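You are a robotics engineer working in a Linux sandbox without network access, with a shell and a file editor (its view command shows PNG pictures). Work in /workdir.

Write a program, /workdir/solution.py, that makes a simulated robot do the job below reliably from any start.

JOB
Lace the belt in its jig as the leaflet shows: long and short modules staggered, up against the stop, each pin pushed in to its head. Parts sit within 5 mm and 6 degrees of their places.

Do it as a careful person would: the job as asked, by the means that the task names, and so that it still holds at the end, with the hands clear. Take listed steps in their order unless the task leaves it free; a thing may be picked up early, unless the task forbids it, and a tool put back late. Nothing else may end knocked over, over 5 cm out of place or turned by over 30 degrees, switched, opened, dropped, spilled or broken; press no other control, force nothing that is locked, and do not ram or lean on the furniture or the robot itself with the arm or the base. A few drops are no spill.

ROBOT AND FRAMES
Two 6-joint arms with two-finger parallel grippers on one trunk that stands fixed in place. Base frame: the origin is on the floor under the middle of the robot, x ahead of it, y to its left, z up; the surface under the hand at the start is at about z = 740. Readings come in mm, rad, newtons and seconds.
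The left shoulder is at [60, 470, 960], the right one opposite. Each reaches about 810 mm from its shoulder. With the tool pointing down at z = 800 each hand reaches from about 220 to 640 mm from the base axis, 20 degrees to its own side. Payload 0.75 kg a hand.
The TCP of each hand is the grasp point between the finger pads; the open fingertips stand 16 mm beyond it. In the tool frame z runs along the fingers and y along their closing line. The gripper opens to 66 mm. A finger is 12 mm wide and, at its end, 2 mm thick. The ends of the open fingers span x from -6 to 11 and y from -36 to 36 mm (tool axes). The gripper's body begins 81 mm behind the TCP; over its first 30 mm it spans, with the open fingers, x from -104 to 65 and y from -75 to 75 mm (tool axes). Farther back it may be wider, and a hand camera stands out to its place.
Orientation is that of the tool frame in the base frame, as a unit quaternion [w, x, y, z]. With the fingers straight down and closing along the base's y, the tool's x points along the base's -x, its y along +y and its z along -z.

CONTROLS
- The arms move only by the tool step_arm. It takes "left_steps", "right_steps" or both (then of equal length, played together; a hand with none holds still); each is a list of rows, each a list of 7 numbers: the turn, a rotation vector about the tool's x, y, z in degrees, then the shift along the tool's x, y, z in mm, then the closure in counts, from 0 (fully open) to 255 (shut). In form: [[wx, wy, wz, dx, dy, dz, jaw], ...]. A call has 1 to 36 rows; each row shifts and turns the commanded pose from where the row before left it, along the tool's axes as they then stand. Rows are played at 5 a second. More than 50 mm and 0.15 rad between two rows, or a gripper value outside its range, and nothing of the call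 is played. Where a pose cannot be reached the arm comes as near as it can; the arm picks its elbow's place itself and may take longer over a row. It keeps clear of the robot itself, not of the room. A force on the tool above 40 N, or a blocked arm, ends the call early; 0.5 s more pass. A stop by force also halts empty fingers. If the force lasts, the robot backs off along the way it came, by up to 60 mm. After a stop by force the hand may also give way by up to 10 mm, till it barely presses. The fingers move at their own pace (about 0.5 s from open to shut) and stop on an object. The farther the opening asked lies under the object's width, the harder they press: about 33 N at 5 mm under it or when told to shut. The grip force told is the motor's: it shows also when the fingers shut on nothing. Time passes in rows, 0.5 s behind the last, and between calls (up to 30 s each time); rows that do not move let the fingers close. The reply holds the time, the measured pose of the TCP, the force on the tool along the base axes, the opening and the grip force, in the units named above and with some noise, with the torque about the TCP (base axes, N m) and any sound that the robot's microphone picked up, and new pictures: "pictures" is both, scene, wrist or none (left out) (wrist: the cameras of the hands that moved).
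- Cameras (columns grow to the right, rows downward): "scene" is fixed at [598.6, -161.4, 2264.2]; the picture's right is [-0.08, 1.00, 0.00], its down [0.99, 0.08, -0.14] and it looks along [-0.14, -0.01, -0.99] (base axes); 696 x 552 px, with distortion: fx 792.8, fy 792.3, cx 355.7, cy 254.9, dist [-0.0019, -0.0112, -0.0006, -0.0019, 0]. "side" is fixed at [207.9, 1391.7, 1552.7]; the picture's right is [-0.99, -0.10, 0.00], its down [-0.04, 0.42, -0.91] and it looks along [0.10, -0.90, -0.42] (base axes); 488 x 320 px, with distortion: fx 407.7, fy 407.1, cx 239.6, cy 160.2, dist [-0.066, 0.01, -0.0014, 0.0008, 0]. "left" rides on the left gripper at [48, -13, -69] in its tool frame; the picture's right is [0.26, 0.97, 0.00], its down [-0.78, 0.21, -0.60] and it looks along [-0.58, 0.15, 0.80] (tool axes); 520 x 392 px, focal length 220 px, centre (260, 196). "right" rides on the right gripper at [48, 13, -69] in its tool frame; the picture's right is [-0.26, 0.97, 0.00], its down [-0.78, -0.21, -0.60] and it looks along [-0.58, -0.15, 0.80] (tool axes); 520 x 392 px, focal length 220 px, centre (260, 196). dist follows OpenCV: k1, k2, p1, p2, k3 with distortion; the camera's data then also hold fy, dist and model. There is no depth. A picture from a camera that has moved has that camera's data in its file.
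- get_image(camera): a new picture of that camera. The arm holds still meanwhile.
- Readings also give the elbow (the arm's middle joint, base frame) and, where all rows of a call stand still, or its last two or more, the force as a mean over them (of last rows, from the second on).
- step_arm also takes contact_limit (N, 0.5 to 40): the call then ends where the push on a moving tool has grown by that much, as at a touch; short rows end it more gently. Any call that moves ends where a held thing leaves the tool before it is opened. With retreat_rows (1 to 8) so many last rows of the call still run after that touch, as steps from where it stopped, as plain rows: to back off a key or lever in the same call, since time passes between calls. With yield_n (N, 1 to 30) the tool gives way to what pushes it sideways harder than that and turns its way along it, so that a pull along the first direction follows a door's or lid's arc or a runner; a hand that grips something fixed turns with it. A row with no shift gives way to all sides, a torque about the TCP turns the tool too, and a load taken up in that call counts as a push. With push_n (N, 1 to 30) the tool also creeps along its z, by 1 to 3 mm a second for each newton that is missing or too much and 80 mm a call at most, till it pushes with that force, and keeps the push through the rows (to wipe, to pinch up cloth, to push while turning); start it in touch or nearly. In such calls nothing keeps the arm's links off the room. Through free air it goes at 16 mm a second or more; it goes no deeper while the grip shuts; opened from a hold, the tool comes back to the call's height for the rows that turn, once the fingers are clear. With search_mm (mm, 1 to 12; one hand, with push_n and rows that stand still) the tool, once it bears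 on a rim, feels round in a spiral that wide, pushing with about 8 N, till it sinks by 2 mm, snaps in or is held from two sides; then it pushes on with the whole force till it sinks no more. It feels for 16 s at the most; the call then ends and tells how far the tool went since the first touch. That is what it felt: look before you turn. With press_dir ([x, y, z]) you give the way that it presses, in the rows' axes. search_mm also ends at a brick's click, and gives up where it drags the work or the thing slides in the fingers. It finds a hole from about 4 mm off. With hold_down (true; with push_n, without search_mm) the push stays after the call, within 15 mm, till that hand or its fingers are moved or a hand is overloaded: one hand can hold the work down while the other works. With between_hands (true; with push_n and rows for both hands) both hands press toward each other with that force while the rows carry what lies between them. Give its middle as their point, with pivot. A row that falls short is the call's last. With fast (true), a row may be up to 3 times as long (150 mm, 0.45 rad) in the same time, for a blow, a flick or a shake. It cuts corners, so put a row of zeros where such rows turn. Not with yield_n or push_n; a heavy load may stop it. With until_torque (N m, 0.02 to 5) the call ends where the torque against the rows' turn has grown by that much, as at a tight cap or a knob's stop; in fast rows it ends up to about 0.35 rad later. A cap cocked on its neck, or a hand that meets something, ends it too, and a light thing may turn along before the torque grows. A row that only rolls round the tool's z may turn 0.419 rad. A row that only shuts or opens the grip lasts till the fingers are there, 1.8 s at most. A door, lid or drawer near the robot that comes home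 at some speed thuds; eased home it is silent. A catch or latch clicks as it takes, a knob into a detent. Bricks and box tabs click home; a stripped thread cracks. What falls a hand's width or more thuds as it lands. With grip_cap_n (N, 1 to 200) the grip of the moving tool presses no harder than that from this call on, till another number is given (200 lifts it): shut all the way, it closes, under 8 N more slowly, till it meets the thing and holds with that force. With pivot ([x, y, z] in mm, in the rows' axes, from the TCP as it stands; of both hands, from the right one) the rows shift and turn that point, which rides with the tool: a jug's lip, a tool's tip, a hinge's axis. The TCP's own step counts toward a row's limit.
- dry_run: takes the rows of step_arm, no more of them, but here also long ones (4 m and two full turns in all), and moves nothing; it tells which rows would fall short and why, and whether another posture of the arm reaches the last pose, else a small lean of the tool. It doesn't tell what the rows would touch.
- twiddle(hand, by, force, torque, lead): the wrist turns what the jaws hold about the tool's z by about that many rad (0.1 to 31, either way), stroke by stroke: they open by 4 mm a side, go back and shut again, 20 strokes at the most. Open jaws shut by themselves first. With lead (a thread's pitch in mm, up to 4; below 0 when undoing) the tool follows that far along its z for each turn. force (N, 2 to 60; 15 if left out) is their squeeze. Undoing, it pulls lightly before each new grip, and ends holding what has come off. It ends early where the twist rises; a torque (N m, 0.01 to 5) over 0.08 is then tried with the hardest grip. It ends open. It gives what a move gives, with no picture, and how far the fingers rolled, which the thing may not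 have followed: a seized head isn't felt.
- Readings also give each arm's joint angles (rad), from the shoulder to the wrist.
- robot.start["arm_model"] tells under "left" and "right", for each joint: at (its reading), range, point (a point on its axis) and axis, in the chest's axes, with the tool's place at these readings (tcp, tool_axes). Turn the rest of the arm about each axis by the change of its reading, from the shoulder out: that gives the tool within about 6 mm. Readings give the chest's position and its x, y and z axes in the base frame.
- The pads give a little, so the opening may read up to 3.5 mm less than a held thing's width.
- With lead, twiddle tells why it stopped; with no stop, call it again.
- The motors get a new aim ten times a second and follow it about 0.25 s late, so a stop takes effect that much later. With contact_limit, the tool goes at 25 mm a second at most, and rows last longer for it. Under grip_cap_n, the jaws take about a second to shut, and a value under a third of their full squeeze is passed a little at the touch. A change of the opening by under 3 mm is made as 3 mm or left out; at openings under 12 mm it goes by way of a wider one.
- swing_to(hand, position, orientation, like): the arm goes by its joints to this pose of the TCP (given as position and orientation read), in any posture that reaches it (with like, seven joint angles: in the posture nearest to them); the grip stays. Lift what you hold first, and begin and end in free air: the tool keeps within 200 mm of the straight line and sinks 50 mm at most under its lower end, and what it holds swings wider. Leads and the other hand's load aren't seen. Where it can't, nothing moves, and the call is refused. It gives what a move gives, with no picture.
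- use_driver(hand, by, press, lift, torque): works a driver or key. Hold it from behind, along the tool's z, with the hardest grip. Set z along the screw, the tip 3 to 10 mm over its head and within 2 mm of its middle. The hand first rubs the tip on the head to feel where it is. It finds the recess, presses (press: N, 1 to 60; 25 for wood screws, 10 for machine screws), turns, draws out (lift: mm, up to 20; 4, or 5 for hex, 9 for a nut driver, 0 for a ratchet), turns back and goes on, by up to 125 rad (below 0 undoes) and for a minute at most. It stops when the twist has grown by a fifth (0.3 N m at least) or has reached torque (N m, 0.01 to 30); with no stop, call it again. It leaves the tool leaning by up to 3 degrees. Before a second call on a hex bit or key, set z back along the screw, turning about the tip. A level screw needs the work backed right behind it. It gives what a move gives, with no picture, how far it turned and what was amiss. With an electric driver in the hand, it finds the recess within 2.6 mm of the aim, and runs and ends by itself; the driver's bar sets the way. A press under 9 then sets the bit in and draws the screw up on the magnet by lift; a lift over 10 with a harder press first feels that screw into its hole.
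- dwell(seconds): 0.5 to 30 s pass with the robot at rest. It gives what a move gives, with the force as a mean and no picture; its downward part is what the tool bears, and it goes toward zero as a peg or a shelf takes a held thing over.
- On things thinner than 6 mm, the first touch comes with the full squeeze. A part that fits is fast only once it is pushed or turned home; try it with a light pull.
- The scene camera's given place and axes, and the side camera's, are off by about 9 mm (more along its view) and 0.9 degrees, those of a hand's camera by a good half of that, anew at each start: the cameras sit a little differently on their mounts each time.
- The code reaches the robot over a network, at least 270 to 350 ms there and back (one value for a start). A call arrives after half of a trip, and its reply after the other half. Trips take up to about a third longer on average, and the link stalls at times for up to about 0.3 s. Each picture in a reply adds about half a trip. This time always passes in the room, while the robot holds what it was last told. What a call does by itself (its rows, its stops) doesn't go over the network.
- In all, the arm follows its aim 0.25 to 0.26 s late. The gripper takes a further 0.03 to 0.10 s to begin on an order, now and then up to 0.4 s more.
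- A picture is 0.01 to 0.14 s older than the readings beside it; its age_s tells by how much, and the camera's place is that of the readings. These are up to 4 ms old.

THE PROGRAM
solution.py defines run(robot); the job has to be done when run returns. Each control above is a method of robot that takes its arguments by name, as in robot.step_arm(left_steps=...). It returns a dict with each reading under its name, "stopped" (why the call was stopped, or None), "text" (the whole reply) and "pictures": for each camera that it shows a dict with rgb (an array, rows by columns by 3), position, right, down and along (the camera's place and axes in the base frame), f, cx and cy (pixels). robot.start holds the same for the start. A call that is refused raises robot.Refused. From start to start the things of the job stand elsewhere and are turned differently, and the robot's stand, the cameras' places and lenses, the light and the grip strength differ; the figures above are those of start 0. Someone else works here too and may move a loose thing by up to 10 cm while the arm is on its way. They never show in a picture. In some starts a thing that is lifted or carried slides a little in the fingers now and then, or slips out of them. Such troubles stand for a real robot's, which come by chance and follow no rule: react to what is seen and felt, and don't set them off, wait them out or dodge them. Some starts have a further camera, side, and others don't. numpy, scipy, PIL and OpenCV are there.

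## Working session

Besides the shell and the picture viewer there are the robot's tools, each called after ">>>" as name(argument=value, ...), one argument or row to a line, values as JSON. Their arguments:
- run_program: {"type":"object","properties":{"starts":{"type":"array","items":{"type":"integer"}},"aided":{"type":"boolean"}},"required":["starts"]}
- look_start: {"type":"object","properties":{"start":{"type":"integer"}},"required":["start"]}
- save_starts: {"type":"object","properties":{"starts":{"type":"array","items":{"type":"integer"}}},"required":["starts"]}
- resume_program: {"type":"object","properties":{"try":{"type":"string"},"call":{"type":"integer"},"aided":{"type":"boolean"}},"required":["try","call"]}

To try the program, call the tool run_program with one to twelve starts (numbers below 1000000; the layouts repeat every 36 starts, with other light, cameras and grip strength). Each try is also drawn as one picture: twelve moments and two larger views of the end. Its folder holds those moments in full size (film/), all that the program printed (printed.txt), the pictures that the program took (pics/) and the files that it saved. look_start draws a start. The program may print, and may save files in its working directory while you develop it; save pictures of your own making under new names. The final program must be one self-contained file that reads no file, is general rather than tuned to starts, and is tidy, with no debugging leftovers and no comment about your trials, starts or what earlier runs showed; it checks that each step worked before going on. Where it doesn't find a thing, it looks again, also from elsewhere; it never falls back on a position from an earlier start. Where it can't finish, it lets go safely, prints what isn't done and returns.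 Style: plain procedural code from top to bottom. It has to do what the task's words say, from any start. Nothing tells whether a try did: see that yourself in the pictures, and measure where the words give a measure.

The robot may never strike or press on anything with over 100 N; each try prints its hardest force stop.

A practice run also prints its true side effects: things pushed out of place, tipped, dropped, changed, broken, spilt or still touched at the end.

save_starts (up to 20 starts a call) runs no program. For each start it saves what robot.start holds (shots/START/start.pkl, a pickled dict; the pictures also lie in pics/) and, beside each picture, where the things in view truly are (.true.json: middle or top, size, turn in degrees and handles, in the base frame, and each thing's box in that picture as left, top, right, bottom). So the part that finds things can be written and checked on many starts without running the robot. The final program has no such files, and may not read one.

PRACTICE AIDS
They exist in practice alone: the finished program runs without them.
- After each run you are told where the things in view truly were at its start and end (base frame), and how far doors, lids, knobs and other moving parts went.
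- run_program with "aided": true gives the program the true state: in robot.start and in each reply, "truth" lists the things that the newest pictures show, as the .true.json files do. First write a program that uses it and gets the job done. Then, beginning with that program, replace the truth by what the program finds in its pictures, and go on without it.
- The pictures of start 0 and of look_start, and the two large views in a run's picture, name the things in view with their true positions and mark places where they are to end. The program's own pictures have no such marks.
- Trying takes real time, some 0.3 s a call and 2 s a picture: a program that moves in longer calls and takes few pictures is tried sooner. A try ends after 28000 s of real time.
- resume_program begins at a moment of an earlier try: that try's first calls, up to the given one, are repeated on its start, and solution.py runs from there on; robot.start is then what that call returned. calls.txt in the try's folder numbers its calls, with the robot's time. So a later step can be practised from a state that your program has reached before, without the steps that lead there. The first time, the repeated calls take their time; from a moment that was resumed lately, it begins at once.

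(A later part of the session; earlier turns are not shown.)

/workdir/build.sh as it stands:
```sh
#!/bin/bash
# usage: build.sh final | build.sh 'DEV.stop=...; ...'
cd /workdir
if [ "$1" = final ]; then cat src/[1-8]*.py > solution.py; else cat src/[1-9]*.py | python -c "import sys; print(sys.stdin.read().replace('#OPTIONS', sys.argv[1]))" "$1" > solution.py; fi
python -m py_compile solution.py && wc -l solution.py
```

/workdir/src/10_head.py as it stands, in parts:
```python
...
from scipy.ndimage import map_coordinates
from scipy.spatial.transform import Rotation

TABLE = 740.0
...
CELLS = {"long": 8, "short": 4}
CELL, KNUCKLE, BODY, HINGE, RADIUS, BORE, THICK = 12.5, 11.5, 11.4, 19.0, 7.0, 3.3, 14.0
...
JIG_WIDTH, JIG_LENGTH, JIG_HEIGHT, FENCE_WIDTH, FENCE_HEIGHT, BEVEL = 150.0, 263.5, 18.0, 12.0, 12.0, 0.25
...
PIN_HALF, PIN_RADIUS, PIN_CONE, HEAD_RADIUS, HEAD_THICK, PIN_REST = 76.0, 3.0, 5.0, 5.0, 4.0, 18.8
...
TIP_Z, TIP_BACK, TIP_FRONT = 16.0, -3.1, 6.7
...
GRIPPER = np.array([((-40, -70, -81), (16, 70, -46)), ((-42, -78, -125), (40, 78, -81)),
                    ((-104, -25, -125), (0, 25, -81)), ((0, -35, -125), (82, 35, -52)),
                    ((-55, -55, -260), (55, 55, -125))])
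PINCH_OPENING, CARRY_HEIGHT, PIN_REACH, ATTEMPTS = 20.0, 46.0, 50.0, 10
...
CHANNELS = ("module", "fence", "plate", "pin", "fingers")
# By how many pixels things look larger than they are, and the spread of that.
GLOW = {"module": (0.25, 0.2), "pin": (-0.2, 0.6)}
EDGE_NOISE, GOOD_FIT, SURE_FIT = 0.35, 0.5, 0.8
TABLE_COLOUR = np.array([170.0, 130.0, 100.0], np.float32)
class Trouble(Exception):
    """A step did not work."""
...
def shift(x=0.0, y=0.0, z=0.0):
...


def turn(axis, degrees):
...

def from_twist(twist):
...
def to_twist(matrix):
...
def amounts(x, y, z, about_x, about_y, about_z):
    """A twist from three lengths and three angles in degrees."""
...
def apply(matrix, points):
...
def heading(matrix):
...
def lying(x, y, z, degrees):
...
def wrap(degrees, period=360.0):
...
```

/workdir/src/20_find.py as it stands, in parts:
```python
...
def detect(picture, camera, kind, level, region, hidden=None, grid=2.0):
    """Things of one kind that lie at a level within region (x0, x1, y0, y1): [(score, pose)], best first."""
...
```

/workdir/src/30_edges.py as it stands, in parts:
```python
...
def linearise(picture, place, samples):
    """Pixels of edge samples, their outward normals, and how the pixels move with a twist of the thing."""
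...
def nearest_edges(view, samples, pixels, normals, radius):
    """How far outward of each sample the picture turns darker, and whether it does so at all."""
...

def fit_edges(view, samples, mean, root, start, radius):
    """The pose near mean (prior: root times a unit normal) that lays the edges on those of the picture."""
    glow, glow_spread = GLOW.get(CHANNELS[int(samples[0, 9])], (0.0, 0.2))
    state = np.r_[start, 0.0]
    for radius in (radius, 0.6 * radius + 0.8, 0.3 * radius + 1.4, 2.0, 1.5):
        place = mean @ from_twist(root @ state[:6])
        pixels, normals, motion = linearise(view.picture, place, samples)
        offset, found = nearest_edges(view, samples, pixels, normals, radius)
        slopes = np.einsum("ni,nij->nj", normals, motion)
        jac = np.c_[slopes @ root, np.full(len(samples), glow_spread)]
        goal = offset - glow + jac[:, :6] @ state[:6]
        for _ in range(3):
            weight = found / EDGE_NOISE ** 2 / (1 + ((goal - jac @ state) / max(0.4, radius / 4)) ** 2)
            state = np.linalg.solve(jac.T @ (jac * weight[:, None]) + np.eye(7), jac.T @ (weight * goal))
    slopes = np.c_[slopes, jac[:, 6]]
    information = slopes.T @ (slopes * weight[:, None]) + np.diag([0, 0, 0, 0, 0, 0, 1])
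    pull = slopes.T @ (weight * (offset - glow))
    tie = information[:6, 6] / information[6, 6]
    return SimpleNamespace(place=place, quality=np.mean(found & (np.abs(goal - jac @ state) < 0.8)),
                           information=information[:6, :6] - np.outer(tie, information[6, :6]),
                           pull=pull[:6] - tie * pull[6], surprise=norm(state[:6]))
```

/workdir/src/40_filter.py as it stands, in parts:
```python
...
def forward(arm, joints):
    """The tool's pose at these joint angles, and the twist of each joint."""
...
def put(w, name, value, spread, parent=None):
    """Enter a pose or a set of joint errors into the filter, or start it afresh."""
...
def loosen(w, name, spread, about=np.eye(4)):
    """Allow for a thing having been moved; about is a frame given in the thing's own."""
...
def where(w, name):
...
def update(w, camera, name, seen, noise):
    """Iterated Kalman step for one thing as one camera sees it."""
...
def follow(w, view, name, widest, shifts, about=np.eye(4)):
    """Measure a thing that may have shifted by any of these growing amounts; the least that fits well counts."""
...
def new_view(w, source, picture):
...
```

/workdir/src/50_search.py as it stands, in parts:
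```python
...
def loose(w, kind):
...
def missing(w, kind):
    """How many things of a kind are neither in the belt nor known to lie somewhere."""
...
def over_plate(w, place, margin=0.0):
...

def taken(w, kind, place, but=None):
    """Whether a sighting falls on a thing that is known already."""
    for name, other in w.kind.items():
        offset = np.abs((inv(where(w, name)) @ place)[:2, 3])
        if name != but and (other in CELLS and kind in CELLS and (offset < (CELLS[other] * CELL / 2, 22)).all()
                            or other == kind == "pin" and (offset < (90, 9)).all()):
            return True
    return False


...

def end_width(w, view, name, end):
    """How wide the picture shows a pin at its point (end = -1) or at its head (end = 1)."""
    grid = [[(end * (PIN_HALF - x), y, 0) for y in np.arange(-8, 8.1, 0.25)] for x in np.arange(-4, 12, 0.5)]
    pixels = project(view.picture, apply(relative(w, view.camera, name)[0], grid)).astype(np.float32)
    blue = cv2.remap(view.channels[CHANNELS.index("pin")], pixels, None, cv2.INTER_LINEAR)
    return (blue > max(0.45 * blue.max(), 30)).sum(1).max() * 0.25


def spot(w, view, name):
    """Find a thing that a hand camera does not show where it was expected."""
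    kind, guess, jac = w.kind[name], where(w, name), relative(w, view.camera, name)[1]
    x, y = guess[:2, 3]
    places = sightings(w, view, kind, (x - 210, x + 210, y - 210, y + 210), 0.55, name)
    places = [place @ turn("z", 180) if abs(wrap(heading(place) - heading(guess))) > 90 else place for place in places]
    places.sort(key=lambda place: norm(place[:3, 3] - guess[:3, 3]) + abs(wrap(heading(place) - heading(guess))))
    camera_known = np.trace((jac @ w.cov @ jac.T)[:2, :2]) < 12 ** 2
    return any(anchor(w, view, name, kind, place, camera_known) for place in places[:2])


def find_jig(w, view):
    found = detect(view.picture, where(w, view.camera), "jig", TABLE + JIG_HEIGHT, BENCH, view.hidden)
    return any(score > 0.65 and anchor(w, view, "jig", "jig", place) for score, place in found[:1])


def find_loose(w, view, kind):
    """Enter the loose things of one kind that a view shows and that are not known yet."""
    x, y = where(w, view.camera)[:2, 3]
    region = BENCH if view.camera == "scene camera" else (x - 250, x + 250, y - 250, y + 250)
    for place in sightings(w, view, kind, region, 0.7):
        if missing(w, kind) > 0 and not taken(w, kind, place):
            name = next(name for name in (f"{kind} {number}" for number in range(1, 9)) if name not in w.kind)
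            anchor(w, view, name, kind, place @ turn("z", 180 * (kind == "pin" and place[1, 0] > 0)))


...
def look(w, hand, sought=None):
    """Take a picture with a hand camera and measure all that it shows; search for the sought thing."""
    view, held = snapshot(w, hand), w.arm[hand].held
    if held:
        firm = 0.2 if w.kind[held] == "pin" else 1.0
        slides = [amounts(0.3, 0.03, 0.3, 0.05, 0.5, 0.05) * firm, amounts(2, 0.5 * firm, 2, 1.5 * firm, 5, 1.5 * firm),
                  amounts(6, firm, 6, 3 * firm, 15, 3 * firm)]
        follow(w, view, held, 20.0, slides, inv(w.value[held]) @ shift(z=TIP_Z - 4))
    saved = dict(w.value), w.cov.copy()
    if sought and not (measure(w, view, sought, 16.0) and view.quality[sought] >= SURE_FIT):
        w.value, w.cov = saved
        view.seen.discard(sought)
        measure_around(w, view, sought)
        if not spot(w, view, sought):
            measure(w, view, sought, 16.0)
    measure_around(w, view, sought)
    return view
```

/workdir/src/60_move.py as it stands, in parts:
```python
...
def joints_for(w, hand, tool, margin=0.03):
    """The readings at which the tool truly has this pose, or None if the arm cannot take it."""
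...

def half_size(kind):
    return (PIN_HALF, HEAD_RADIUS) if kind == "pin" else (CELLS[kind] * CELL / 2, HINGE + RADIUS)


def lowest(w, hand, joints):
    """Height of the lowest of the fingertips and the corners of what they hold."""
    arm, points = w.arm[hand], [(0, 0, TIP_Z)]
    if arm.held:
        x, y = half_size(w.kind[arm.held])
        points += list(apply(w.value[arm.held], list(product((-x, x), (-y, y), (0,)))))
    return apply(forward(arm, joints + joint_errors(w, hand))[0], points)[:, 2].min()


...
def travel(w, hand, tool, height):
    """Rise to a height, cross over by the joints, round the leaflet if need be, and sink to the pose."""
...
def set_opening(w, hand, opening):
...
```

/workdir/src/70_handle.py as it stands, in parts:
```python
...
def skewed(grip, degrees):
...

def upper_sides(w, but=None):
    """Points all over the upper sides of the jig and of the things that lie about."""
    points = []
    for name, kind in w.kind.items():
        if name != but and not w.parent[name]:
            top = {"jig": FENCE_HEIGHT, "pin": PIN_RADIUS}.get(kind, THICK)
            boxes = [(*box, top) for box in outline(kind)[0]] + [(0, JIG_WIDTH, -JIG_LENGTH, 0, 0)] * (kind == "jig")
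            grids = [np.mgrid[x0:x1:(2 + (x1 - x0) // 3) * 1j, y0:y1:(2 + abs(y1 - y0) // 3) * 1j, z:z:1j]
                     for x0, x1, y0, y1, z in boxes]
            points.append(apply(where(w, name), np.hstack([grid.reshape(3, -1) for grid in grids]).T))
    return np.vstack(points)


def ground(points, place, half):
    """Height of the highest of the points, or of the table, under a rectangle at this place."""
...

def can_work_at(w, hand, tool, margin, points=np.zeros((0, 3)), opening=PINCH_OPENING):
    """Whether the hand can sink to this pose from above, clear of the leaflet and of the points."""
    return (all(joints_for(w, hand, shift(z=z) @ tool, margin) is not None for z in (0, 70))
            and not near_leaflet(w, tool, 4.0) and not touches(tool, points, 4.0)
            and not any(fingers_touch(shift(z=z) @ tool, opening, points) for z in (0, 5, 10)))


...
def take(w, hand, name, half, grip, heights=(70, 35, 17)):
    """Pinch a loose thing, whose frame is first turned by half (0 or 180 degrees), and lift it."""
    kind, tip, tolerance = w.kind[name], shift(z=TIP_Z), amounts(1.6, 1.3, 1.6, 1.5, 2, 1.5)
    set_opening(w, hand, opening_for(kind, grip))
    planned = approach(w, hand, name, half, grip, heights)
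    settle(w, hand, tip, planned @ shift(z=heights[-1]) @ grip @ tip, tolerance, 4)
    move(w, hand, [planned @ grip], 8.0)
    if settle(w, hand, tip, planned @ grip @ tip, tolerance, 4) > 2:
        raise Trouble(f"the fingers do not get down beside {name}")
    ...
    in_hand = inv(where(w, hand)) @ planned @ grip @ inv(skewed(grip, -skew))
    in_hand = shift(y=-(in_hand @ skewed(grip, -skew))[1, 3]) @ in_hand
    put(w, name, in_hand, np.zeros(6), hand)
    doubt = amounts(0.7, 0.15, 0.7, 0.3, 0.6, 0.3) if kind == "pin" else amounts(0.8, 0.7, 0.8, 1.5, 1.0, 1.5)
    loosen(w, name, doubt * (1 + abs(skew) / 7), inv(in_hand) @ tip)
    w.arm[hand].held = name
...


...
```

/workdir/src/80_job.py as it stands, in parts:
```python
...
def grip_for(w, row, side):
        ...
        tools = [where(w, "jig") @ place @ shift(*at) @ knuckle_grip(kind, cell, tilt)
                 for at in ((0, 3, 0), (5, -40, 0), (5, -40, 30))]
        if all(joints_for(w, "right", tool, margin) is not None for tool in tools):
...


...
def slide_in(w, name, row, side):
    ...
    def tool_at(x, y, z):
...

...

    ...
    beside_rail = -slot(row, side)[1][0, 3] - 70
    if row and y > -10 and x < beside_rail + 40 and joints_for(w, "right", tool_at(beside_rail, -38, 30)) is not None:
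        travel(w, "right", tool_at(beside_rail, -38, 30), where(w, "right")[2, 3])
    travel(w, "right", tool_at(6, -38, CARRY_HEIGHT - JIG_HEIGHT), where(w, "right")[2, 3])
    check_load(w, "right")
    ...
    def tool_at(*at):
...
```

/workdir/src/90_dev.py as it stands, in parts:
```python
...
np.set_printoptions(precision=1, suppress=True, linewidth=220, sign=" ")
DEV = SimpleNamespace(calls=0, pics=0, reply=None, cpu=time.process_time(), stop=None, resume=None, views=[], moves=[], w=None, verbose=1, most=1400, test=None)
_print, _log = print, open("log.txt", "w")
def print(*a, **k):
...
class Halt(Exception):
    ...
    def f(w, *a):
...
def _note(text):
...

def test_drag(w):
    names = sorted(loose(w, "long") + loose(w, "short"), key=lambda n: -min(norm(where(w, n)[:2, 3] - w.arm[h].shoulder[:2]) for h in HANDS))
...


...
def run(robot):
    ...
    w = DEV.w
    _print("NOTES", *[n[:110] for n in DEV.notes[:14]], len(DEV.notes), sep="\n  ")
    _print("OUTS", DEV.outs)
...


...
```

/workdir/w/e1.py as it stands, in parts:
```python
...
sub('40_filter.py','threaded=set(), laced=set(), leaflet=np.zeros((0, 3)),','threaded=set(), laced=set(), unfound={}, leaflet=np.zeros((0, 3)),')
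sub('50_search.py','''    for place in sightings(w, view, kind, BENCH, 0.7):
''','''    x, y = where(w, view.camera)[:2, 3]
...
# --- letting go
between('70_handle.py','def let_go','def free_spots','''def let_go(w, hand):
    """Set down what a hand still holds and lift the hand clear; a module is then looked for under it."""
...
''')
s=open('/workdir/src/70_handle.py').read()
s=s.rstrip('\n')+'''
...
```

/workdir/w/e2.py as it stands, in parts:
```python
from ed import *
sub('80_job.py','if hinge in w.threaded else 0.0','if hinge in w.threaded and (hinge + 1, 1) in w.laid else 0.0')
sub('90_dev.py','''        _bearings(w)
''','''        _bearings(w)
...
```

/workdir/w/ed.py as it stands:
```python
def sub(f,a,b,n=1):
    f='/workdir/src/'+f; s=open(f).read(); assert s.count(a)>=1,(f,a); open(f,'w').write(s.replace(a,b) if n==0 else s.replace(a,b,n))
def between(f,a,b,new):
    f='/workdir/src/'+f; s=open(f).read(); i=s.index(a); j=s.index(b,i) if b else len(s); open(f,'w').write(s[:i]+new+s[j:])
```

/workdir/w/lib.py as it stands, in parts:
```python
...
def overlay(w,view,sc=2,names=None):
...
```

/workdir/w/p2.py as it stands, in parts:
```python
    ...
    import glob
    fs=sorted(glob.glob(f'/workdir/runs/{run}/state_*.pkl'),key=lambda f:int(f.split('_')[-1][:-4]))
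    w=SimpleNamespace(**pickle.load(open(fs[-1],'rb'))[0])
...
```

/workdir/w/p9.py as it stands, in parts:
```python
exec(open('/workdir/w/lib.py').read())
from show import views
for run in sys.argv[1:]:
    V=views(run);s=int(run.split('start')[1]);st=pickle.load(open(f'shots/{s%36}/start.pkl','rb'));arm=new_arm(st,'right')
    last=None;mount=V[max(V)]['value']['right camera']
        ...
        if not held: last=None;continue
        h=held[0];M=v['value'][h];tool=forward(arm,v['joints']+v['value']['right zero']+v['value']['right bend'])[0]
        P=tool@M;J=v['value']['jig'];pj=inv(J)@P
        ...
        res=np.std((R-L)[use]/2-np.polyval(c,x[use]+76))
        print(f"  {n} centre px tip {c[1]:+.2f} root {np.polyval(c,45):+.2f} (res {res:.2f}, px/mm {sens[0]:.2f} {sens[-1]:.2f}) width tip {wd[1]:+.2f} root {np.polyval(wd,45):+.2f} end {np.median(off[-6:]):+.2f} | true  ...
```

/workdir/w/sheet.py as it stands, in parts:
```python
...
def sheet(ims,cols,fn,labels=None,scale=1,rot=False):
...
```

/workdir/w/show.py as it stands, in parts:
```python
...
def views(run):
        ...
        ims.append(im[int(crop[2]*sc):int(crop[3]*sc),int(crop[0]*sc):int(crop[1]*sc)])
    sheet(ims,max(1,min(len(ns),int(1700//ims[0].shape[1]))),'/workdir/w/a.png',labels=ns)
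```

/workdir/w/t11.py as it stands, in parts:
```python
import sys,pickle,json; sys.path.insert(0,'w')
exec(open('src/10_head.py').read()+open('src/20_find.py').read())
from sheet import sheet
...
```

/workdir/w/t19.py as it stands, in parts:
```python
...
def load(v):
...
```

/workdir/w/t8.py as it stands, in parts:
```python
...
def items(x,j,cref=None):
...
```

```bash
cd /workdir/w && cat > e3.py <<'E'
from ed import *
between('30_edges.py','def fit_edges','\n\n\n' if False else None,'''def fit_edges(view, samples, mean, root, start, radius):
    """The pose near mean (prior: root times a unit normal) that lays the edges on those of the picture."""
    glow, even, sloping = GLOW.get(CHANNELS[int(samples[0, 9])], (0.0, 0.2, 0.0))
    x = samples[:, 0] - samples[:, 0].mean()
    glows, state = np.c_[even + 0 * x, sloping * x / (x.std() + 1)], np.r_[start, 0.0, 0.0]
    for radius in (radius, 0.6 * radius + 0.8, 0.3 * radius + 1.4, 2.0, 1.5):
        place = mean @ from_twist(root @ state[:6])
        pixels, normals, motion = linearise(view.picture, place, samples)
        offset, found = nearest_edges(view, samples, pixels, normals, radius)
        slopes = np.einsum("ni,nij->nj", normals, motion)
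        jac = np.c_[slopes @ root, glows]
        goal = offset - glow + jac[:, :6] @ state[:6]
        for _ in range(3):
            weight = found / EDGE_NOISE ** 2 / (1 + ((goal - jac @ state) / max(0.4, radius / 4)) ** 2)
            state = np.linalg.solve(jac.T @ (jac * weight[:, None]) + np.eye(8), jac.T @ (weight * goal))
    slopes = np.c_[slopes, glows]
    information = slopes.T @ (slopes * weight[:, None]) + np.diag([0] * 6 + [1] * 2)
    pull = slopes.T @ (weight * (offset - glow))
    tie = information[:6, 6:] @ inv(information[6:, 6:])
    return SimpleNamespace(place=place, quality=np.mean(found & (np.abs(goal - jac @ state) < 0.8)),
                           information=information[:6, :6] - tie @ information[6:, :6],
                           pull=pull[:6] - tie @ pull[6:], surprise=norm(state[:6]))


''')
sub('10_head.py','''# By how many pixels things look larger than they are, and the spread of that.
GLOW = {"module": (0.25, 0.2), "pin": (-0.2, 0.6)}''','''# By how many pixels things look larger than they are, the spread of that, and of its change along them.
GLOW = {"module": (0.25, 0.2, 0.0), "pin": (-0.2, 0.6, 0.4)}''')
between('50_search.py','        firm = 0.2 if','        follow(w, view, held','''        slides = [amounts(*slide) for slide in SLIDES["pin" if w.kind[held] == "pin" else "module"]]
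''')
sub('10_head.py','EDGE_NOISE, GOOD_FIT','''# How far a held thing may shift between two looks (mm and degrees, tool axes): creeping, sliding, nearly lost.
SLIDES = {"module": [(0.3, 0.03, 0.3, 0.05, 0.5, 0.05), (2, 0.5, 2, 1.5, 5, 1.5), (6, 1, 6, 3, 15, 3)],
          "pin": [(0.25, 0.005, 0.25, 0.005, 0.6, 0.005), (2, 0.02, 2, 0.03, 5, 0.03), (6, 0.1, 6, 0.3, 15, 0.3)]}
EDGE_NOISE, GOOD_FIT''')
sub('70_handle.py','''    doubt = amounts(0.7, 0.15, 0.7, 0.3, 0.6, 0.3) if kind == "pin" else amounts(0.8, 0.7, 0.8, 1.5, 1.0, 1.5)
''','''    doubt = amounts(0.8, 0.7, 0.8, 1.5, 1.0, 1.5)
    if kind == "pin":
        wobble = 0.05 if apply(grip, (0, 0, TIP_Z))[2] < -5 else 0.4
        doubt = amounts(0.7, wobble, 0.7, wobble, 0.6, wobble)
''')
sub('70_handle.py','''    in_hand = shift(y=-(in_hand @ skewed(grip, -skew))[1, 3]) @ in_hand
''','''    offset = to_twist(in_hand @ skewed(grip, -skew))
    in_hand = from_twist(offset * (1, 0, 1, kind != "pin", 1, kind != "pin")) @ inv(skewed(grip, -skew))
''')
E
python e3.py && cd .. && sed -n '/^def take(/,/^def release/p' src/70_handle.py
```

```text
def take(w, hand, name, half, grip, heights=(70, 35, 17)):
    """Pinch a loose thing, whose frame is first turned by half (0 or 180 degrees), and lift it."""
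    kind, tip, tolerance = w.kind[name], shift(z=TIP_Z), amounts(1.6, 1.3, 1.6, 1.5, 2, 1.5)
    set_opening(w, hand, opening_for(kind, grip))
    planned = approach(w, hand, name, half, grip, heights)
    settle(w, hand, tip, planned @ shift(z=heights[-1]) @ grip @ tip, tolerance, 4)
    move(w, hand, [planned @ grip], 8.0)
    if settle(w, hand, tip, planned @ grip @ tip, tolerance, 4) > 2:
        raise Trouble(f"the fingers do not get down beside {name}")
    set_opening(w, hand, 0.0)
    skew = wrap(heading(grip @ turn("z", 90)), 90)
    in_hand = inv(where(w, hand)) @ planned @ grip @ inv(skewed(grip, -skew))
    offset = to_twist(in_hand @ skewed(grip, -skew))
    in_hand = from_twist(offset * (1, 0, 1, kind != "pin", 1, kind != "pin")) @ inv(skewed(grip, -skew))
    put(w, name, in_hand, np.zeros(6), hand)
    doubt = amounts(0.8, 0.7, 0.8, 1.5, 1.0, 1.5)
    if kind == "pin":
        wobble = 0.05 if apply(grip, (0, 0, TIP_Z))[2] < -5 else 0.4
        doubt = amounts(0.7, wobble, 0.7, wobble, 0.6, wobble)
    loosen(w, name, doubt * (1 + abs(skew) / 7), inv(in_hand) @ tip)
    w.arm[hand].held = name
    if holding(w, hand):
        draw_out(w, hand)
        move(w, hand, [shift(z=z) @ where(w, hand) for z in (12, CARRY_HEIGHT)], 12.0)
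    check_load(w, hand)


def release(w, hand, level):
```

```bash
cd /workdir/w && python - <<'E'
from ed import *
sub('70_handle.py','''    in_hand = inv(where(w, hand)) @ planned @ grip @ inv(skewed(grip, -skew))
    offset = to_twist(in_hand @ skewed(grip, -skew))
    in_hand = from_twist(offset * (1, 0, 1, kind != "pin", 1, kind != "pin")) @ inv(skewed(grip, -skew))
''','''    between_pads = from_twist(to_twist(inv(where(w, hand)) @ planned @ grip) * (1, 0, 1, 0, 1, 0))
    in_hand = between_pads @ inv(skewed(grip, -skew))
''')
E
cd .. && cat > w/p10.py <<'E'
exec(open('/workdir/w/lib.py').read())
from show import views
for run in sys.argv[1:]:
    V=views(run);s=int(run.split('start')[1]);st=pickle.load(open(f'shots/{s%36}/start.pkl','rb'))
    S=sorted(glob.glob(f'runs/{run}/state_*.pkl'),key=lambda f:int(f.split('_')[-1][:-4]));S=[pickle.load(open(f,'rb')) for f in S]
    last=None
    for n,v in V.items():
        held=[k for k,p in v['parent'].items() if p=='right' and v['kind'].get(k)=='pin']
        if not held: last=None;continue
        h=held[0];M=v['value'][h]
        if last is None:
            w=SimpleNamespace(**pickle.loads(pickle.dumps([x for x in S if x[2]<n][-1][0])));w.kind={h:'pin'};w.arm['right'].held=h;w.arm['right'].opening=4.5
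            a=np.arctan2(M[1,0],np.hypot(M[0,0],M[2,0]));M0=M@turn('z',-np.degrees(a)*np.sign(M[1,1]));M0[1,3]=0;last=M0
            wob=0.05 if M[2,3]<3 else 0.4
            put(w,h,M0,np.zeros(6),'right');loosen(w,h,amounts(.7,wob,.7,wob,.6,wob),inv(M0)@shift(z=TIP_Z));print(run,h,wob)
        tool=forward(w.arm['right'],v['joints']+v['value']['right zero']+v['value']['right bend'])[0];J=v['value']['jig'];pj=inv(J)@tool@M
        if apply(pj,(-76,0,0))[0]<149 and abs(pj[2,3]-8)<6: continue
        view=new_view(w,'right',v['picture'])
        follow(w,view,h,20.0,[amounts(*x) for x in SLIDES['pin']],inv(w.value[h])@shift(z=TIP_Z-4))
        P=inv(J)@tool@w.value[h]
        t=sorted([t for t in v['truth'] if 'hinge' in t['name']],key=lambda t:norm(np.array(t['centre'])-(J@P)[:3,3]))[0]
        slope=np.degrees(np.arcsin(P[2,0]));span=t['foot_top_z'][1]-t['foot_top_z'][0]
        print(f"  {n} q {view.quality[h]:.2f} tip moved {apply(P,(-76,0,0))-apply(pj,(-76,0,0))} slope {slope:+.1f} true |{(span-13)/2.65:.1f}| true z-est {t['centre'][2]-758-P[2,3]:+.1f}")
E
python w/p10.py 024_start14 024_start8 024_start33 024_start65 | awk '/^0/{if(l)print l; print; l=""; next} {l=$0} /^  (7[6-9]|18[5-7]) /&&NR<30{print} END{print l}'
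```

```text
024_start14 pin 4 0.05
  44 q 0.93 tip moved [-0.43 -0.13 -1.29] slope +3.5 true |2.3| true z-est -0.1
024_start14 pin 3 0.05
  76 q 0.88 tip moved [1.   0.08 1.5 ] slope -4.1 true |9.4| true z-est -2.9
  77 q 0.98 tip moved [1.22 0.49 2.13] slope -2.0 true |6.0| true z-est -4.0
  78 q 1.00 tip moved [1.41 0.45 2.73] slope -2.7 true |5.7| true z-est -3.1
  79 q 0.95 tip moved [1.63 0.5  2.97] slope -2.5 true |4.9| true z-est -2.3
  81 q 0.90 tip moved [1.73 0.54 3.21] slope -3.8 true |4.9| true z-est -1.9
024_start14 pin 3 0.4
  97 q 0.97 tip moved [ 0.03 -0.03 -0.45] slope +3.0 true |1.9| true z-est +0.3
024_start14 pin 2 0.05
  138 q 1.00 tip moved [-0.16 -0.06 -0.22] slope +2.2 true |1.5| true z-est +0.4
024_start14 pin 1 0.05
  185 q 0.98 tip moved [-0.52 -0.03 -0.73] slope -0.4 true |0.4| true z-est +3.1
  186 q 0.83 tip moved [-0.79 -0.31 -1.48] slope +2.9 true |2.6| true z-est +0.1
  187 q 0.95 tip moved [-0.97 -0.34 -2.22] slope +3.7 true |2.3| true z-est -0.2
  188 q 1.00 tip moved [-1.16 -0.41 -2.53] slope +4.8 true |3.0| true z-est -1.4
024_start8 pin 4 0.05
  43 q 1.00 tip moved [-0.06 -0.05 -0.4 ] slope +2.4 true |2.3| true z-est -0.3
024_start8 pin 3 0.05
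  75 q 0.95 tip moved [0.42 0.19 0.89] slope +1.3 true |1.1| true z-est -1.1
024_start8 pin 2 0.05
  104 q 0.98 tip moved [ 0.11 -0.06 -0.12] slope +1.7 true |1.5| true z-est -0.9
024_start8 pin 1 0.05
  145 q 1.00 tip moved [0.26 0.04 0.  ] slope +2.1 true |1.1| true z-est -1.0
024_start33 pin 3 0.05
  55 q 1.00 tip moved [ 0.    0.01 -0.39] slope +2.0 true |1.1| true z-est -0.9
024_start33 pin 2 0.05
  96 q 1.00 tip moved [ 0.18  0.03 -0.08] slope +2.1 true |1.5| true z-est -0.7
024_start33 pin 1 0.05
  137 q 1.00 tip moved [ 0.19  0.09 -0.01] slope +1.7 true |1.1| true z-est -0.5
024_start33 pin 4 0.05
  178 q 1.00 tip moved [0.37 0.04 0.38] slope +1.3 true |1.1| true z-est -0.4
024_start65 pin 3 0.05
  44 q 0.97 tip moved [-0.01  0.06 -0.16] slope +2.7 true |1.5| true z-est -0.3
024_start65 pin 2 0.05
  72 q 1.00 tip moved [0.39 0.07 0.31] slope +1.9 true |1.5| true z-est -0.5
024_start65 pin 4 0.05
  109 q 1.00 tip moved [-0.02 -0.02 -0.49] slope +2.7 true |1.9| true z-est -0.5
024_start65 pin 1 0.05
  149 q 1.00 tip moved [ 0.18  0.06 -0.28] slope +2.5 true |1.5| true z-est +0.2
```

```bash
cd /workdir/w && python - <<'E'
from ed import *
sub('90_dev.py','''def test_drag(w):''','''_slide = slide_in


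def slide_in(w, name, row, side):
    at = DEV.drops.pop((row, side), None)
    if at:
        place = where(w, "jig") @ shift(at[0], at[1])
        if len(at) > 2:
            other = min(loose(w, at[2]), key=lambda n: norm(where(w, n)[:2, 3] - w.arm["right"].shoulder[:2]))
            place = shift(at[0], at[1]) @ where(w, other)
        travel(w, "right", lying(*place[:2, 3], TABLE + CARRY_HEIGHT, heading(where(w, "jig")) + 8) @ inv(w.value[name]), where(w, "right")[2, 3])
        set_opening(w, "right", 20.0)
        set_opening(w, "right", 0.0)
        truth = w.robot.get_image(camera="scene").get("truth") or []
        _note(f"  DROP {name} {at} " + str([(t["centre"], t["yaw"], t["tilt"]) for t in truth if "module" in t["name"] and norm(np.subtract(t["centre"][:2], place[:2, 3])) < 60]))
        raise Trouble("test drop")
    _slide(w, name, row, side)


def test_drag(w):''')
sub('90_dev.py','test=None)','test=None, drops={})')
sub('90_dev.py','DEV.notes[:14]','DEV.notes[:DEV.shown]')
sub('90_dev.py','most=1400,','most=1400, shown=16,')
E
cd .. && ./build.sh 'DEV.verbose=1;DEV.most=600;DEV.shown=40;DEV.stop=("pin",1);DEV.drops={(0,0):(-4,-150),(0,1):(-8,-150),(1,0):(12,22,"long"),(1,1):(-35,-170),(2,0):(60,-55),(2,1):(100,-85)}'
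```

```text
1875 solution.py
```

>>> run_program(
  starts=[1,4],
  aided=true,
)

```text
start 1: the program ran to its end; ended at 592 s after 144 calls; force stops 0; side effects: none; picture: runs/025_start1/film.png
truly, at the start (base frame, mm): long belt module middle [270.0, 239.0, 747.0], turned -94.0 degrees; short belt module middle [303.0, 122.0, 747.0], turned -103.0 degrees; long belt module middle [269.0, 5.0, 747.0], turned -93.0 degrees; short belt module middle [394.0, 299.0, 747.0], turned 70.0 degrees; hinge pin middle [289.0, -504.0, 759.0], turned -58.0 degrees; long belt module middle [379.0, 110.0, 747.0], turned 89.0 degrees; short belt module middle [365.0, -31.0, 747.0], turned 33.0 degrees; hinge pin middle [321.0, -484.0, 759.0], turned -58.0 degrees; long belt module middle [509.0, 319.0, 747.0], turned -69.0 degrees; short belt module middle [451.0, 155.0, 747.0], turned -83.0 degrees; hinge pin middle [353.0, -464.0, 759.0], turned -58.0 degrees; long belt module middle [476.0, 10.0, 747.0], turned -77.0 degrees; short belt module middle [624.0, 132.0, 747.0], turned 98.0 degrees; hinge pin middle [385.0, -444.0, 759.0], turned -58.0 degrees; belt leaflet middle [688.0, -194.0, 873.0], turned -99.0 degrees
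truly, at the end (base frame, mm): long belt module middle [270.0, 239.0, 747.0], turned -94.0 degrees; short belt module middle [303.0, 122.0, 747.0], turned -103.0 degrees; long belt module middle [379.0, -97.0, 777.0], turned 98.0 degrees; short belt module middle [394.0, 299.0, 747.0], turned 70.0 degrees; hinge pin middle [289.0, -504.0, 759.0], turned -58.0 degrees; long belt module middle [379.0, 110.0, 747.0], turned 89.0 degrees; short belt module middle [299.0, 42.0, 747.0], turned 34.0 degrees; hinge pin middle [321.0, -484.0, 759.0], turned -58.0 degrees; long belt module middle [509.0, 319.0, 747.0], turned -69.0 degrees; short belt module middle [451.0, 155.0, 747.0], turned -83.0 degrees; hinge pin middle [353.0, -464.0, 759.0], turned -58.0 degrees; long belt module middle [476.0, 10.0, 747.0], turned -77.0 degrees; short belt module middle [624.0, 132.0, 747.0], turned 98.0 degrees; hinge pin middle [385.0, -444.0, 759.0], turned -58.0 degrees; pin rest middle [335.0, -472.0, 750.0], turned -58.0 degrees; belt leaflet middle [688.0, -194.0, 873.0], turned -99.0 degrees
NOTES
  c43 DROP long 1 (-4, -150) [([379.0, -97.0, 777.0], 98.0, 0)]
  c43 MISHAP test drop
  c51 MISHAP long 1 is not where it was
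  c55 drag long 5 [ 393.6 -104.1  740. ]
  c62 MISHAP long 5 is not where it was
  c67 drag long 5 [ 391.8 -102.1  740. ]
  c74 MISHAP long 5 is not where it was
  c79 drag long 5 [ 391.6 -101.7  740. ]
  c86 MISHAP long 5 is not where it was
  c90 drag long 5 [387.3 -98.  740. ]
  c97 MISHAP long 5 is not where it was
  c102 drag long 5 [386.9 -97.9 740. ]
  c109 MISHAP long 5 is not where it was
  c114 drag long 5 [386.9 -97.9 740. ]
  c121 MISHAP long 5 is not where it was
  c126 drag long 5 [386.8 -97.8 740. ]
  c132 MISHAP long 5 is not where it was
  c137 drag long 5 [386.8 -97.8 740. ]
  c144 MISHAP long 5 is not where it was
  c144 MISHAP long 5 is not where it was
  20
OUTS {}
END calls 144 pics 16 real 260s cpu 89s laid 0 laced 0 zero [-14.9  -2.5  -1.6  36.1  -3.3 -75.4] [-16.    7.1 -18.5  24.6  24.8  -6.8]

start 4: the program ran to its end; ended at 528 s after 126 calls; force stops 0; side effects: none; picture: runs/025_start4/film.png
truly, at the start (base frame, mm): long belt module middle [279.0, 277.0, 747.0], turned -21.0 degrees; short belt module middle [280.0, 133.0, 747.0], turned -106.0 degrees; long belt module middle [277.0, -8.0, 747.0], turned -123.0 degrees; short belt module middle [376.0, 221.0, 747.0], turned -91.0 degrees; hinge pin middle [374.0, -397.0, 759.0], turned -99.0 degrees; long belt module middle [375.0, 95.0, 747.0], turned -99.0 degrees; short belt module middle [395.0, -9.0, 747.0], turned -98.0 degrees; hinge pin middle [412.0, -402.0, 759.0], turned -99.0 degrees; long belt module middle [447.0, 227.0, 747.0], turned -90.0 degrees; short belt module middle [472.0, 118.0, 747.0], turned -93.0 degrees; hinge pin middle [449.0, -408.0, 759.0], turned -99.0 degrees; long belt module middle [509.0, 3.0, 747.0], turned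 79.0 degrees; short belt module middle [625.0, 139.0, 747.0], turned 9.0 degrees; hinge pin middle [487.0, -414.0, 759.0], turned -99.0 degrees
truly, at the end (base frame, mm): long belt module middle [279.0, 277.0, 747.0], turned -21.0 degrees; short belt module middle [280.0, 133.0, 747.0], turned -106.0 degrees; long belt module middle [380.0, -97.0, 777.0], turned -82.0 degrees; short belt module middle [376.0, 221.0, 747.0], turned -91.0 degrees; hinge pin middle [374.0, -397.0, 759.0], turned -99.0 degrees; long belt module middle [375.0, 95.0, 747.0], turned -99.0 degrees; short belt module middle [395.0, -9.0, 747.0], turned -98.0 degrees; hinge pin middle [412.0, -402.0, 759.0], turned -99.0 degrees; long belt module middle [447.0, 227.0, 747.0], turned -90.0 degrees; short belt module middle [472.0, 118.0, 747.0], turned -93.0 degrees; hinge pin middle [449.0, -408.0, 759.0], turned -99.0 degrees; long belt module middle [509.0, 3.0, 747.0], turned 79.0 degrees; short belt module middle [625.0, 139.0, 747.0], turned 9.0 degrees; hinge pin middle [487.0, -414.0, 759.0], turned -99.0 degrees; pin rest middle [430.0, -402.0, 750.0], turned -99.0 degrees; belt leaflet middle [733.0, -200.0, 873.0], turned -103.0 degrees
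NOTES
  c38 DROP long 2 (-4, -150) [([380.0, -97.0, 777.0], -82.0, 0)]
  c38 MISHAP test drop
  c46 MISHAP long 2 is not where it was
  c56 MISHAP long 5 is not where it was
  c66 MISHAP long 5 is not where it was
  c76 MISHAP long 5 is not where it was
  c86 MISHAP long 5 is not where it was
  c96 MISHAP long 5 is not where it was
  c106 MISHAP long 5 is not where it was
  c116 MISHAP long 5 is not where it was
  c126 MISHAP long 5 is not where it was
  c126 MISHAP long 5 is not where it was
  12
OUTS {}
END calls 126 pics 16 real 230s cpu 79s laid 0 laced 0 zero [  1.3  15.4 -24.1 -44.6  36.1 -21.1] [ 0.  0.  0.  0.  0.  0.]
```

```bash
cd /workdir/w && cat > e4.py <<'E'
from ed import *
s=open('/workdir/src/70_handle.py').read()
i=s.index('def upper_sides');j=s.index('def can_work_at');block=s[i:j]
open('/workdir/src/70_handle.py','w').write(s[:i]+s[j:])
s=open('/workdir/src/60_move.py').read()
i=s.index('def half_size');j=s.index('def lowest');half=s[i:j]
open('/workdir/src/60_move.py','w').write(s[:i]+s[j:])
sub('10_head.py','from scipy.spatial.transform','from scipy.optimize import linprog\nfrom scipy.spatial.transform')
between('50_search.py','def taken','def end_width',half+block+'''def resting(kind, place, points):
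    """The pose in which a module at this place comes to rest on the table and on the points."""
    upright, (x, y) = lying(*place[:2, 3], 0, heading(place)), np.subtract(half_size(kind), (1, 4))
    props = apply(inv(upright), points)
    props = np.vstack([props[(np.abs(props[:, :2]) < (x, y)).all(1)], list(product((-x, x), (-y, y), (TABLE,)))])
    plane = linprog((0, 0, 1), -np.c_[props[:, :2], np.ones(len(props))], -props[:, 2], bounds=(None, None)).x
    pitch, roll = np.degrees(np.arctan(plane[:2]))
    return upright @ shift(z=plane[2]) @ turn("y", -pitch) @ turn("x", roll)


def along_ray(eye, place, level):
    """A sighting of a module moved along the line of sight to another level."""
    ray = eye - place[:3, 3] - (0, 0, THICK)
    return shift(*ray * (level - place[2, 3]) / ray[2]) @ place


def ways_to_lie(w, view, name, kind, place):
    """Poses, each with its spread, that a thing may have where it was sighted; the likeliest comes first."""
    if kind == "pin":
        return [(place, amounts(60, 60, 9, 0, 4, 30)), (place, amounts(60, 60, 14, 0, 10, 30))]
    ways = [(place, amounts(60, 60, 0.05, 0.05, 0.05, 30))]
    if kind == "jig":
        return ways
    eye, points = where(w, view.camera)[:3, 3], upper_sides(w, name)
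    for (x, y), level in product(((0, 0), (5, 0), (-5, 0), (0, 5), (0, -5)), TABLE + np.arange(0, 37, 6)):
        guess = resting(kind, along_ray(eye, place, level) @ shift(x, y), points)
        if abs(guess[2, 3] - level) < 5 and all(norm((guess - way)[2] / (0.1, 0.15, 1, 5)) > 1 for way, _ in ways):
            ways.append((guess, amounts(60, 60, 3, 7, 5, 30)))
    buried = ground(points, place, np.subtract(half_size(kind), (8, 16))) > place[2, 3] + 1
    return ways[1:] + ways[:1] if buried else ways


def taken(w, kind, place, but=None):
    """Whether a sighting falls on a thing of its kind that is known already, or on the belt."""
    for name, other in w.kind.items():
        offset = np.abs((inv(where(w, name)) @ place)[:2, 3])
        if name != but and (other == kind or kind in CELLS and name in w.laid.values()):
            if (offset < ((90, 9) if kind == "pin" else (half_size(other)[0], 22))).all():
                return True
    return False


def sightings(w, view, kind, region, but=None):
    """Scores and rough poses of the things of one kind that a view shows, leaving out known ones."""
    camera, found = where(w, view.camera), []
    for height in (PIN_REST,) if kind == "pin" else (0,) if view.camera == "scene camera" else (0, 15, 30):
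        for score, place in detect(view.picture, camera, kind, TABLE + height, region, view.hidden):
            if kind in CELLS:
                on_plate = along_ray(camera[:3, 3], place, TABLE + JIG_HEIGHT)
                place = on_plate if over_plate(w, on_plate) else along_ray(camera[:3, 3], place, TABLE)
            if not taken(w, kind, place, but):
                found.append((score, place))
    return sorted(found, key=lambda sighting: -sighting[0])


def anchor(w, view, name, kind, place, afresh=True):
    """Take a rough pose as a measurement, then fit the edges for each way in which the thing may lie there."""
    start = best = GOOD_FIT, w.value, w.cov, w.kind
    doubt = 2.0 if view.camera == "scene camera" else 4.0
    information = np.diag([doubt ** -2, doubt ** -2, 0, 0, 0, np.radians(2.5) ** -2])
    for guess, spread in ways_to_lie(w, view, name, kind, place):
        sighting = SimpleNamespace(place=inv(where(w, view.camera)) @ guess, information=information, pull=np.zeros(6))
        w.value, w.cov, w.kind = dict(w.value), w.cov.copy(), {**w.kind, name: kind}
        if afresh or guess is not place:
            put(w, name, guess, spread)
        update(w, view.camera, name, sighting, np.zeros((6, 6)))
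        if measure(w, view, name, 40.0) and view.quality[name] >= best[0]:
            best = view.quality[name], w.value, w.cov, w.kind
        _, w.value, w.cov, w.kind = start
        if best[0] >= SURE_FIT:
            break
    view.quality[name], w.value, w.cov, w.kind = best
    return best is not start


''')
between('50_search.py','    places = sightings(w, view, kind, (x - 210','def find_jig','''    ranked = []
    for score, place in sightings(w, view, kind, (x - 210, x + 210, y - 210, y + 210), name):
        place = place @ turn("z", 180 * (abs(wrap(heading(place) - heading(guess))) > 90))
        ranked.append((norm(place[:2, 3] - (x, y)) + abs(wrap(heading(place) - heading(guess))) - 150 * score, place))
    camera_known = np.trace((jac @ w.cov @ jac.T)[:2, :2]) < 12 ** 2
    return any(anchor(w, view, name, kind, place, camera_known) for _, place in sorted(ranked, key=lambda r: r[0])[:3])


''')
sub('50_search.py','''    for place in sightings(w, view, kind, region, 0.7):
        if missing(w, kind) > 0 and not taken(w, kind, place):''','''    for score, place in sightings(w, view, kind, region):
        if score > 0.7 and missing(w, kind) > 0 and not taken(w, kind, place):''')
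sub('70_handle.py','''    """Whether the hand can sink to this pose from above, clear of the leaflet and of the points."""
    return (all(joints_for(w, hand, shift(z=z) @ tool, margin) is not None for z in (0, 70))
''','''    """Whether the hand can sink to this pose from above, clear of the table, the leaflet and the points."""
    return (all(joints_for(w, hand, shift(z=z) @ tool, margin) is not None for z in (0, 70))
            and apply(tool, [corner for box in GRIPPER for corner in product(*box.T)])[:, 2].min() > TABLE + 5
''')
sub('80_job.py','''    if row and y > -10 and x < beside_rail + 40 and joints_for(w, "right", tool_at(beside_rail, -38, 30)) is not None:
        travel(w, "right", tool_at(beside_rail, -38, 30), where(w, "right")[2, 3])
''','''    if y > -30 and x < beside_rail + 40 and joints_for(w, "right", tool_at(beside_rail, -60, 30)) is not None:
        travel(w, "right", tool_at(beside_rail, -60, 30), where(w, "right")[2, 3])
''')
sub('80_job.py','tool_at(6, -38, CARRY_HEIGHT - JIG_HEIGHT)','tool_at(6, -48, CARRY_HEIGHT - JIG_HEIGHT)')
sub('80_job.py','(5, -40, 0), (5, -40, 30))]','(5, -40, 0), (6, -50, 30))]')
E
python e4.py && cd .. && cat > w/t35.py <<'E'
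exec(open('/workdir/w/lib.py').read())
from show import views
run=sys.argv[1];V=views(run);ims=[]
S=sorted(glob.glob(f'runs/{run}/state_*.pkl'),key=lambda f:int(f.split('_')[-1][:-4]));S=[pickle.load(open(f,'rb')) for f in S]
_m=measure
def measure(w,view,name,widest=7.0):
    b=where(w,name);r=_m(w,view,name,widest)
    if widest==40: print('    try',b[:3,3],np.degrees(np.arcsin(b[2,:2])),'->',r,round(view.quality.get(name,0),2),where(w,name)[:3,3],np.degrees(np.arcsin(where(w,name)[2,:2])))
    return r
for n in eval(sys.argv[2]):
    v=V[n];w=SimpleNamespace(**pickle.loads(pickle.dumps([x for x in S if x[2]<n][-1][0])))
    w.value,w.kind,w.parent=dict(v['value']),dict(v['kind']),dict(v['parent']);w.arm[v['hand']].joints=v['joints'];w.arm[v['hand']].opening=20
    name=sys.argv[3] if sys.argv[3] in w.kind else [k for k in w.kind if k not in [x for x in S if x[2]<n][-1][0]['kind'] or k=='long 5'][-1]
    put(w,name,w.value[name],amounts(2,2,.1,.1,.1,2));view=new_view(w,v['hand'],v['picture']);t0=time.time()
    r=spot(w,view,name);print(n,name,r,where(w,name)[:3,3],round(heading(where(w,name))),f'{time.time()-t0:.1f}s');ims.append(overlay(w,view,1.2,[name]))
sheet(ims,2,'/workdir/w/a.png')
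E
grep "look" runs/025_start1/log.txt | cut -c1-150 | tail -11; grep "look" runs/025_start4/log.txt | cut -c1-150 | tail -10|head -4
```

```text
  look 6 c32 r locate/approach long 1 at [ 279.     3.5  740. ] -94.7 slope 0.0 o=20.5 | l1=99 s4=71 jig=84 s3=100 l4=100
  look 7 c38 r check_load/take long 1 in jig [-104.6 -260.    25.1   -1.     0.4  176.4] hand [21.5 -6.3 23.2] o=10.6 | l1=98 jig=85 s4=75 l4=100
  look 8 c51 r locate/approach long 1 at [386.2 -99.8 740. ] -83.4 slope 0.0 o=20.1 | l1!14 jig=65 s3!3 l3=94
  look 9 c62 l locate/approach long 5 at [ 391.8 -102.4  740. ] -82.9 slope 0.0 o=20.5 | jig=70 s3!2 l5!18
  look 10 c74 l locate/approach long 5 at [ 391.4 -101.8  740. ] -82.9 slope 0.0 o=20.5 | l5!14 jig=72 s3!5
  look 11 c86 l locate/approach long 5 at [387.6 -98.3 740. ] -82.3 slope 0.0 o=20.5 | l5!14 jig=75 s3!2 l4=100
  look 12 c97 l locate/approach long 5 at [387.2 -98.  740. ] -82.3 slope 0.0 o=20.5 | l5!15 jig=75 s3!2 l4=100
  look 13 c109 l locate/approach long 5 at [386.8 -97.9 740. ] -82.3 slope 0.0 o=20.5 | l5!16 jig=76 s3!2 l4=100
  look 14 c121 l locate/approach long 5 at [386.9 -97.9 740. ] -82.3 slope 0.0 o=20.5 | l5!18 jig=74 s3!2 l4=100
  look 15 c132 l locate/approach long 5 at [386.8 -97.8 740. ] -82.3 slope 0.0 o=20.5 | l5!13 jig=75 s3!4 l4=100
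  look 16 c144 l locate/approach long 5 at [386.8 -97.9 740. ] -82.3 slope 0.0 o=20.5 | l5!17 jig=75 s3!2 l4=100
  look 7 c34 r check_load/take long 2 in jig [ -93.9 -251.7   25.8    0.2   -0.1  -33.2] hand [20.7 -6.2 22.9] o=10.8 | l2=97 l1=100
  look 8 c46 r locate/approach long 2 at [ 380.2 -101.7  740. ] -82.4 slope 0.0 o=20.2 | l2!17 jig=64 s1=98 l1=100 l4=100
  look 9 c56 r locate/approach long 5 at [ 388.3 -104.2  740. ] -82.5 slope 0.0 o=20.2 | l5!16 jig!42 s1=97 l3=97
  look 10 c66 r locate/approach long 5 at [ 388.3 -104.2  740. ] -82.5 slope 0.0 o=20.2 | l5!16 jig!44 s1=97 l1=98
```

```bash
cd /workdir && python w/t35.py 025_start4 '[9]' 'long 5' && cp w/a.png w/b.png && python w/t35.py 025_start1 '[8,9,13]' 'long 1' && python -c "
import cv2,numpy as np
a=cv2.imread('w/a.png');b=cv2.imread('w/b.png');h,w_=b.shape[0],a.shape[1]//2;a[-h:,-w_:]=b[:,:w_];cv2.imwrite('w/a.png',a)"
```

```text
    try [ 382.26 -102.22  770.01] [ 0.02 -0.01] -> True 0.99 [ 381.87 -101.35  770.6 ] [-0.02 -0.31]
9 long 5 True [ 381.87 -101.35  770.6 ] -82 2.0s
    try [ 388.25 -101.84  769.9 ] [0.02 0.03] -> True 1.0 [ 387.3  -101.1   770.87] [-0.07 -0.1 ]
8 long 1 True [ 387.3  -101.1   770.87] -83 1.8s
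9 long 1 False [280.84 240.54 740.  ] -95 1.6s
13 long 1 False [272.67 243.04 740.  ] -94 1.3s
```

View /workdir/w/a.png

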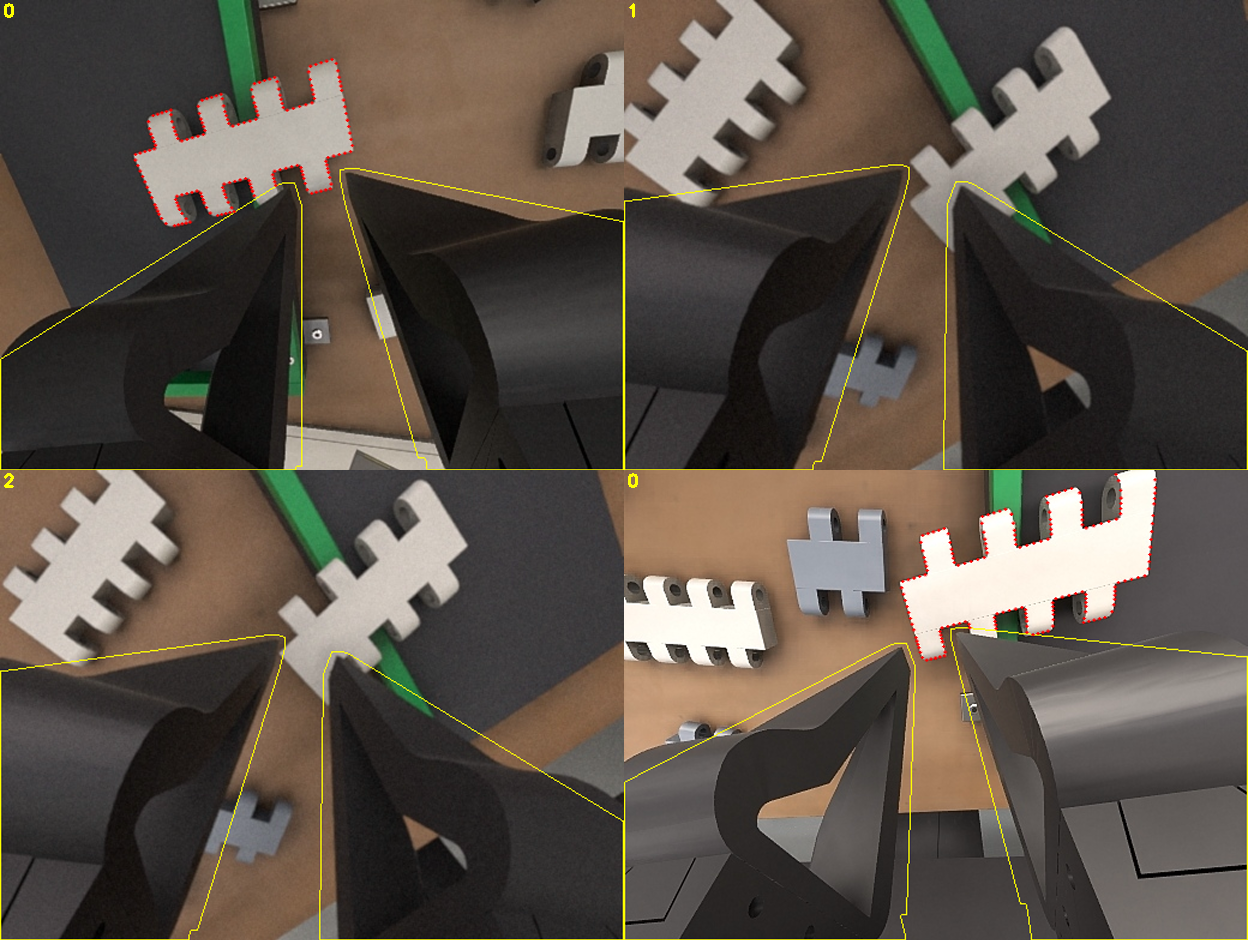

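```bash
cd /workdir && ./build.sh 'DEV.verbose=1;DEV.most=600;DEV.shown=40;DEV.stop=("pin",1);DEV.drops={(0,0):(-14,-150),(0,1):(2,-150),(1,0):(12,22,"long"),(1,1):(-35,-170),(2,0):(14,-150),(2,1):(-16,-170)}'
```

```text
1915 solution.py
```

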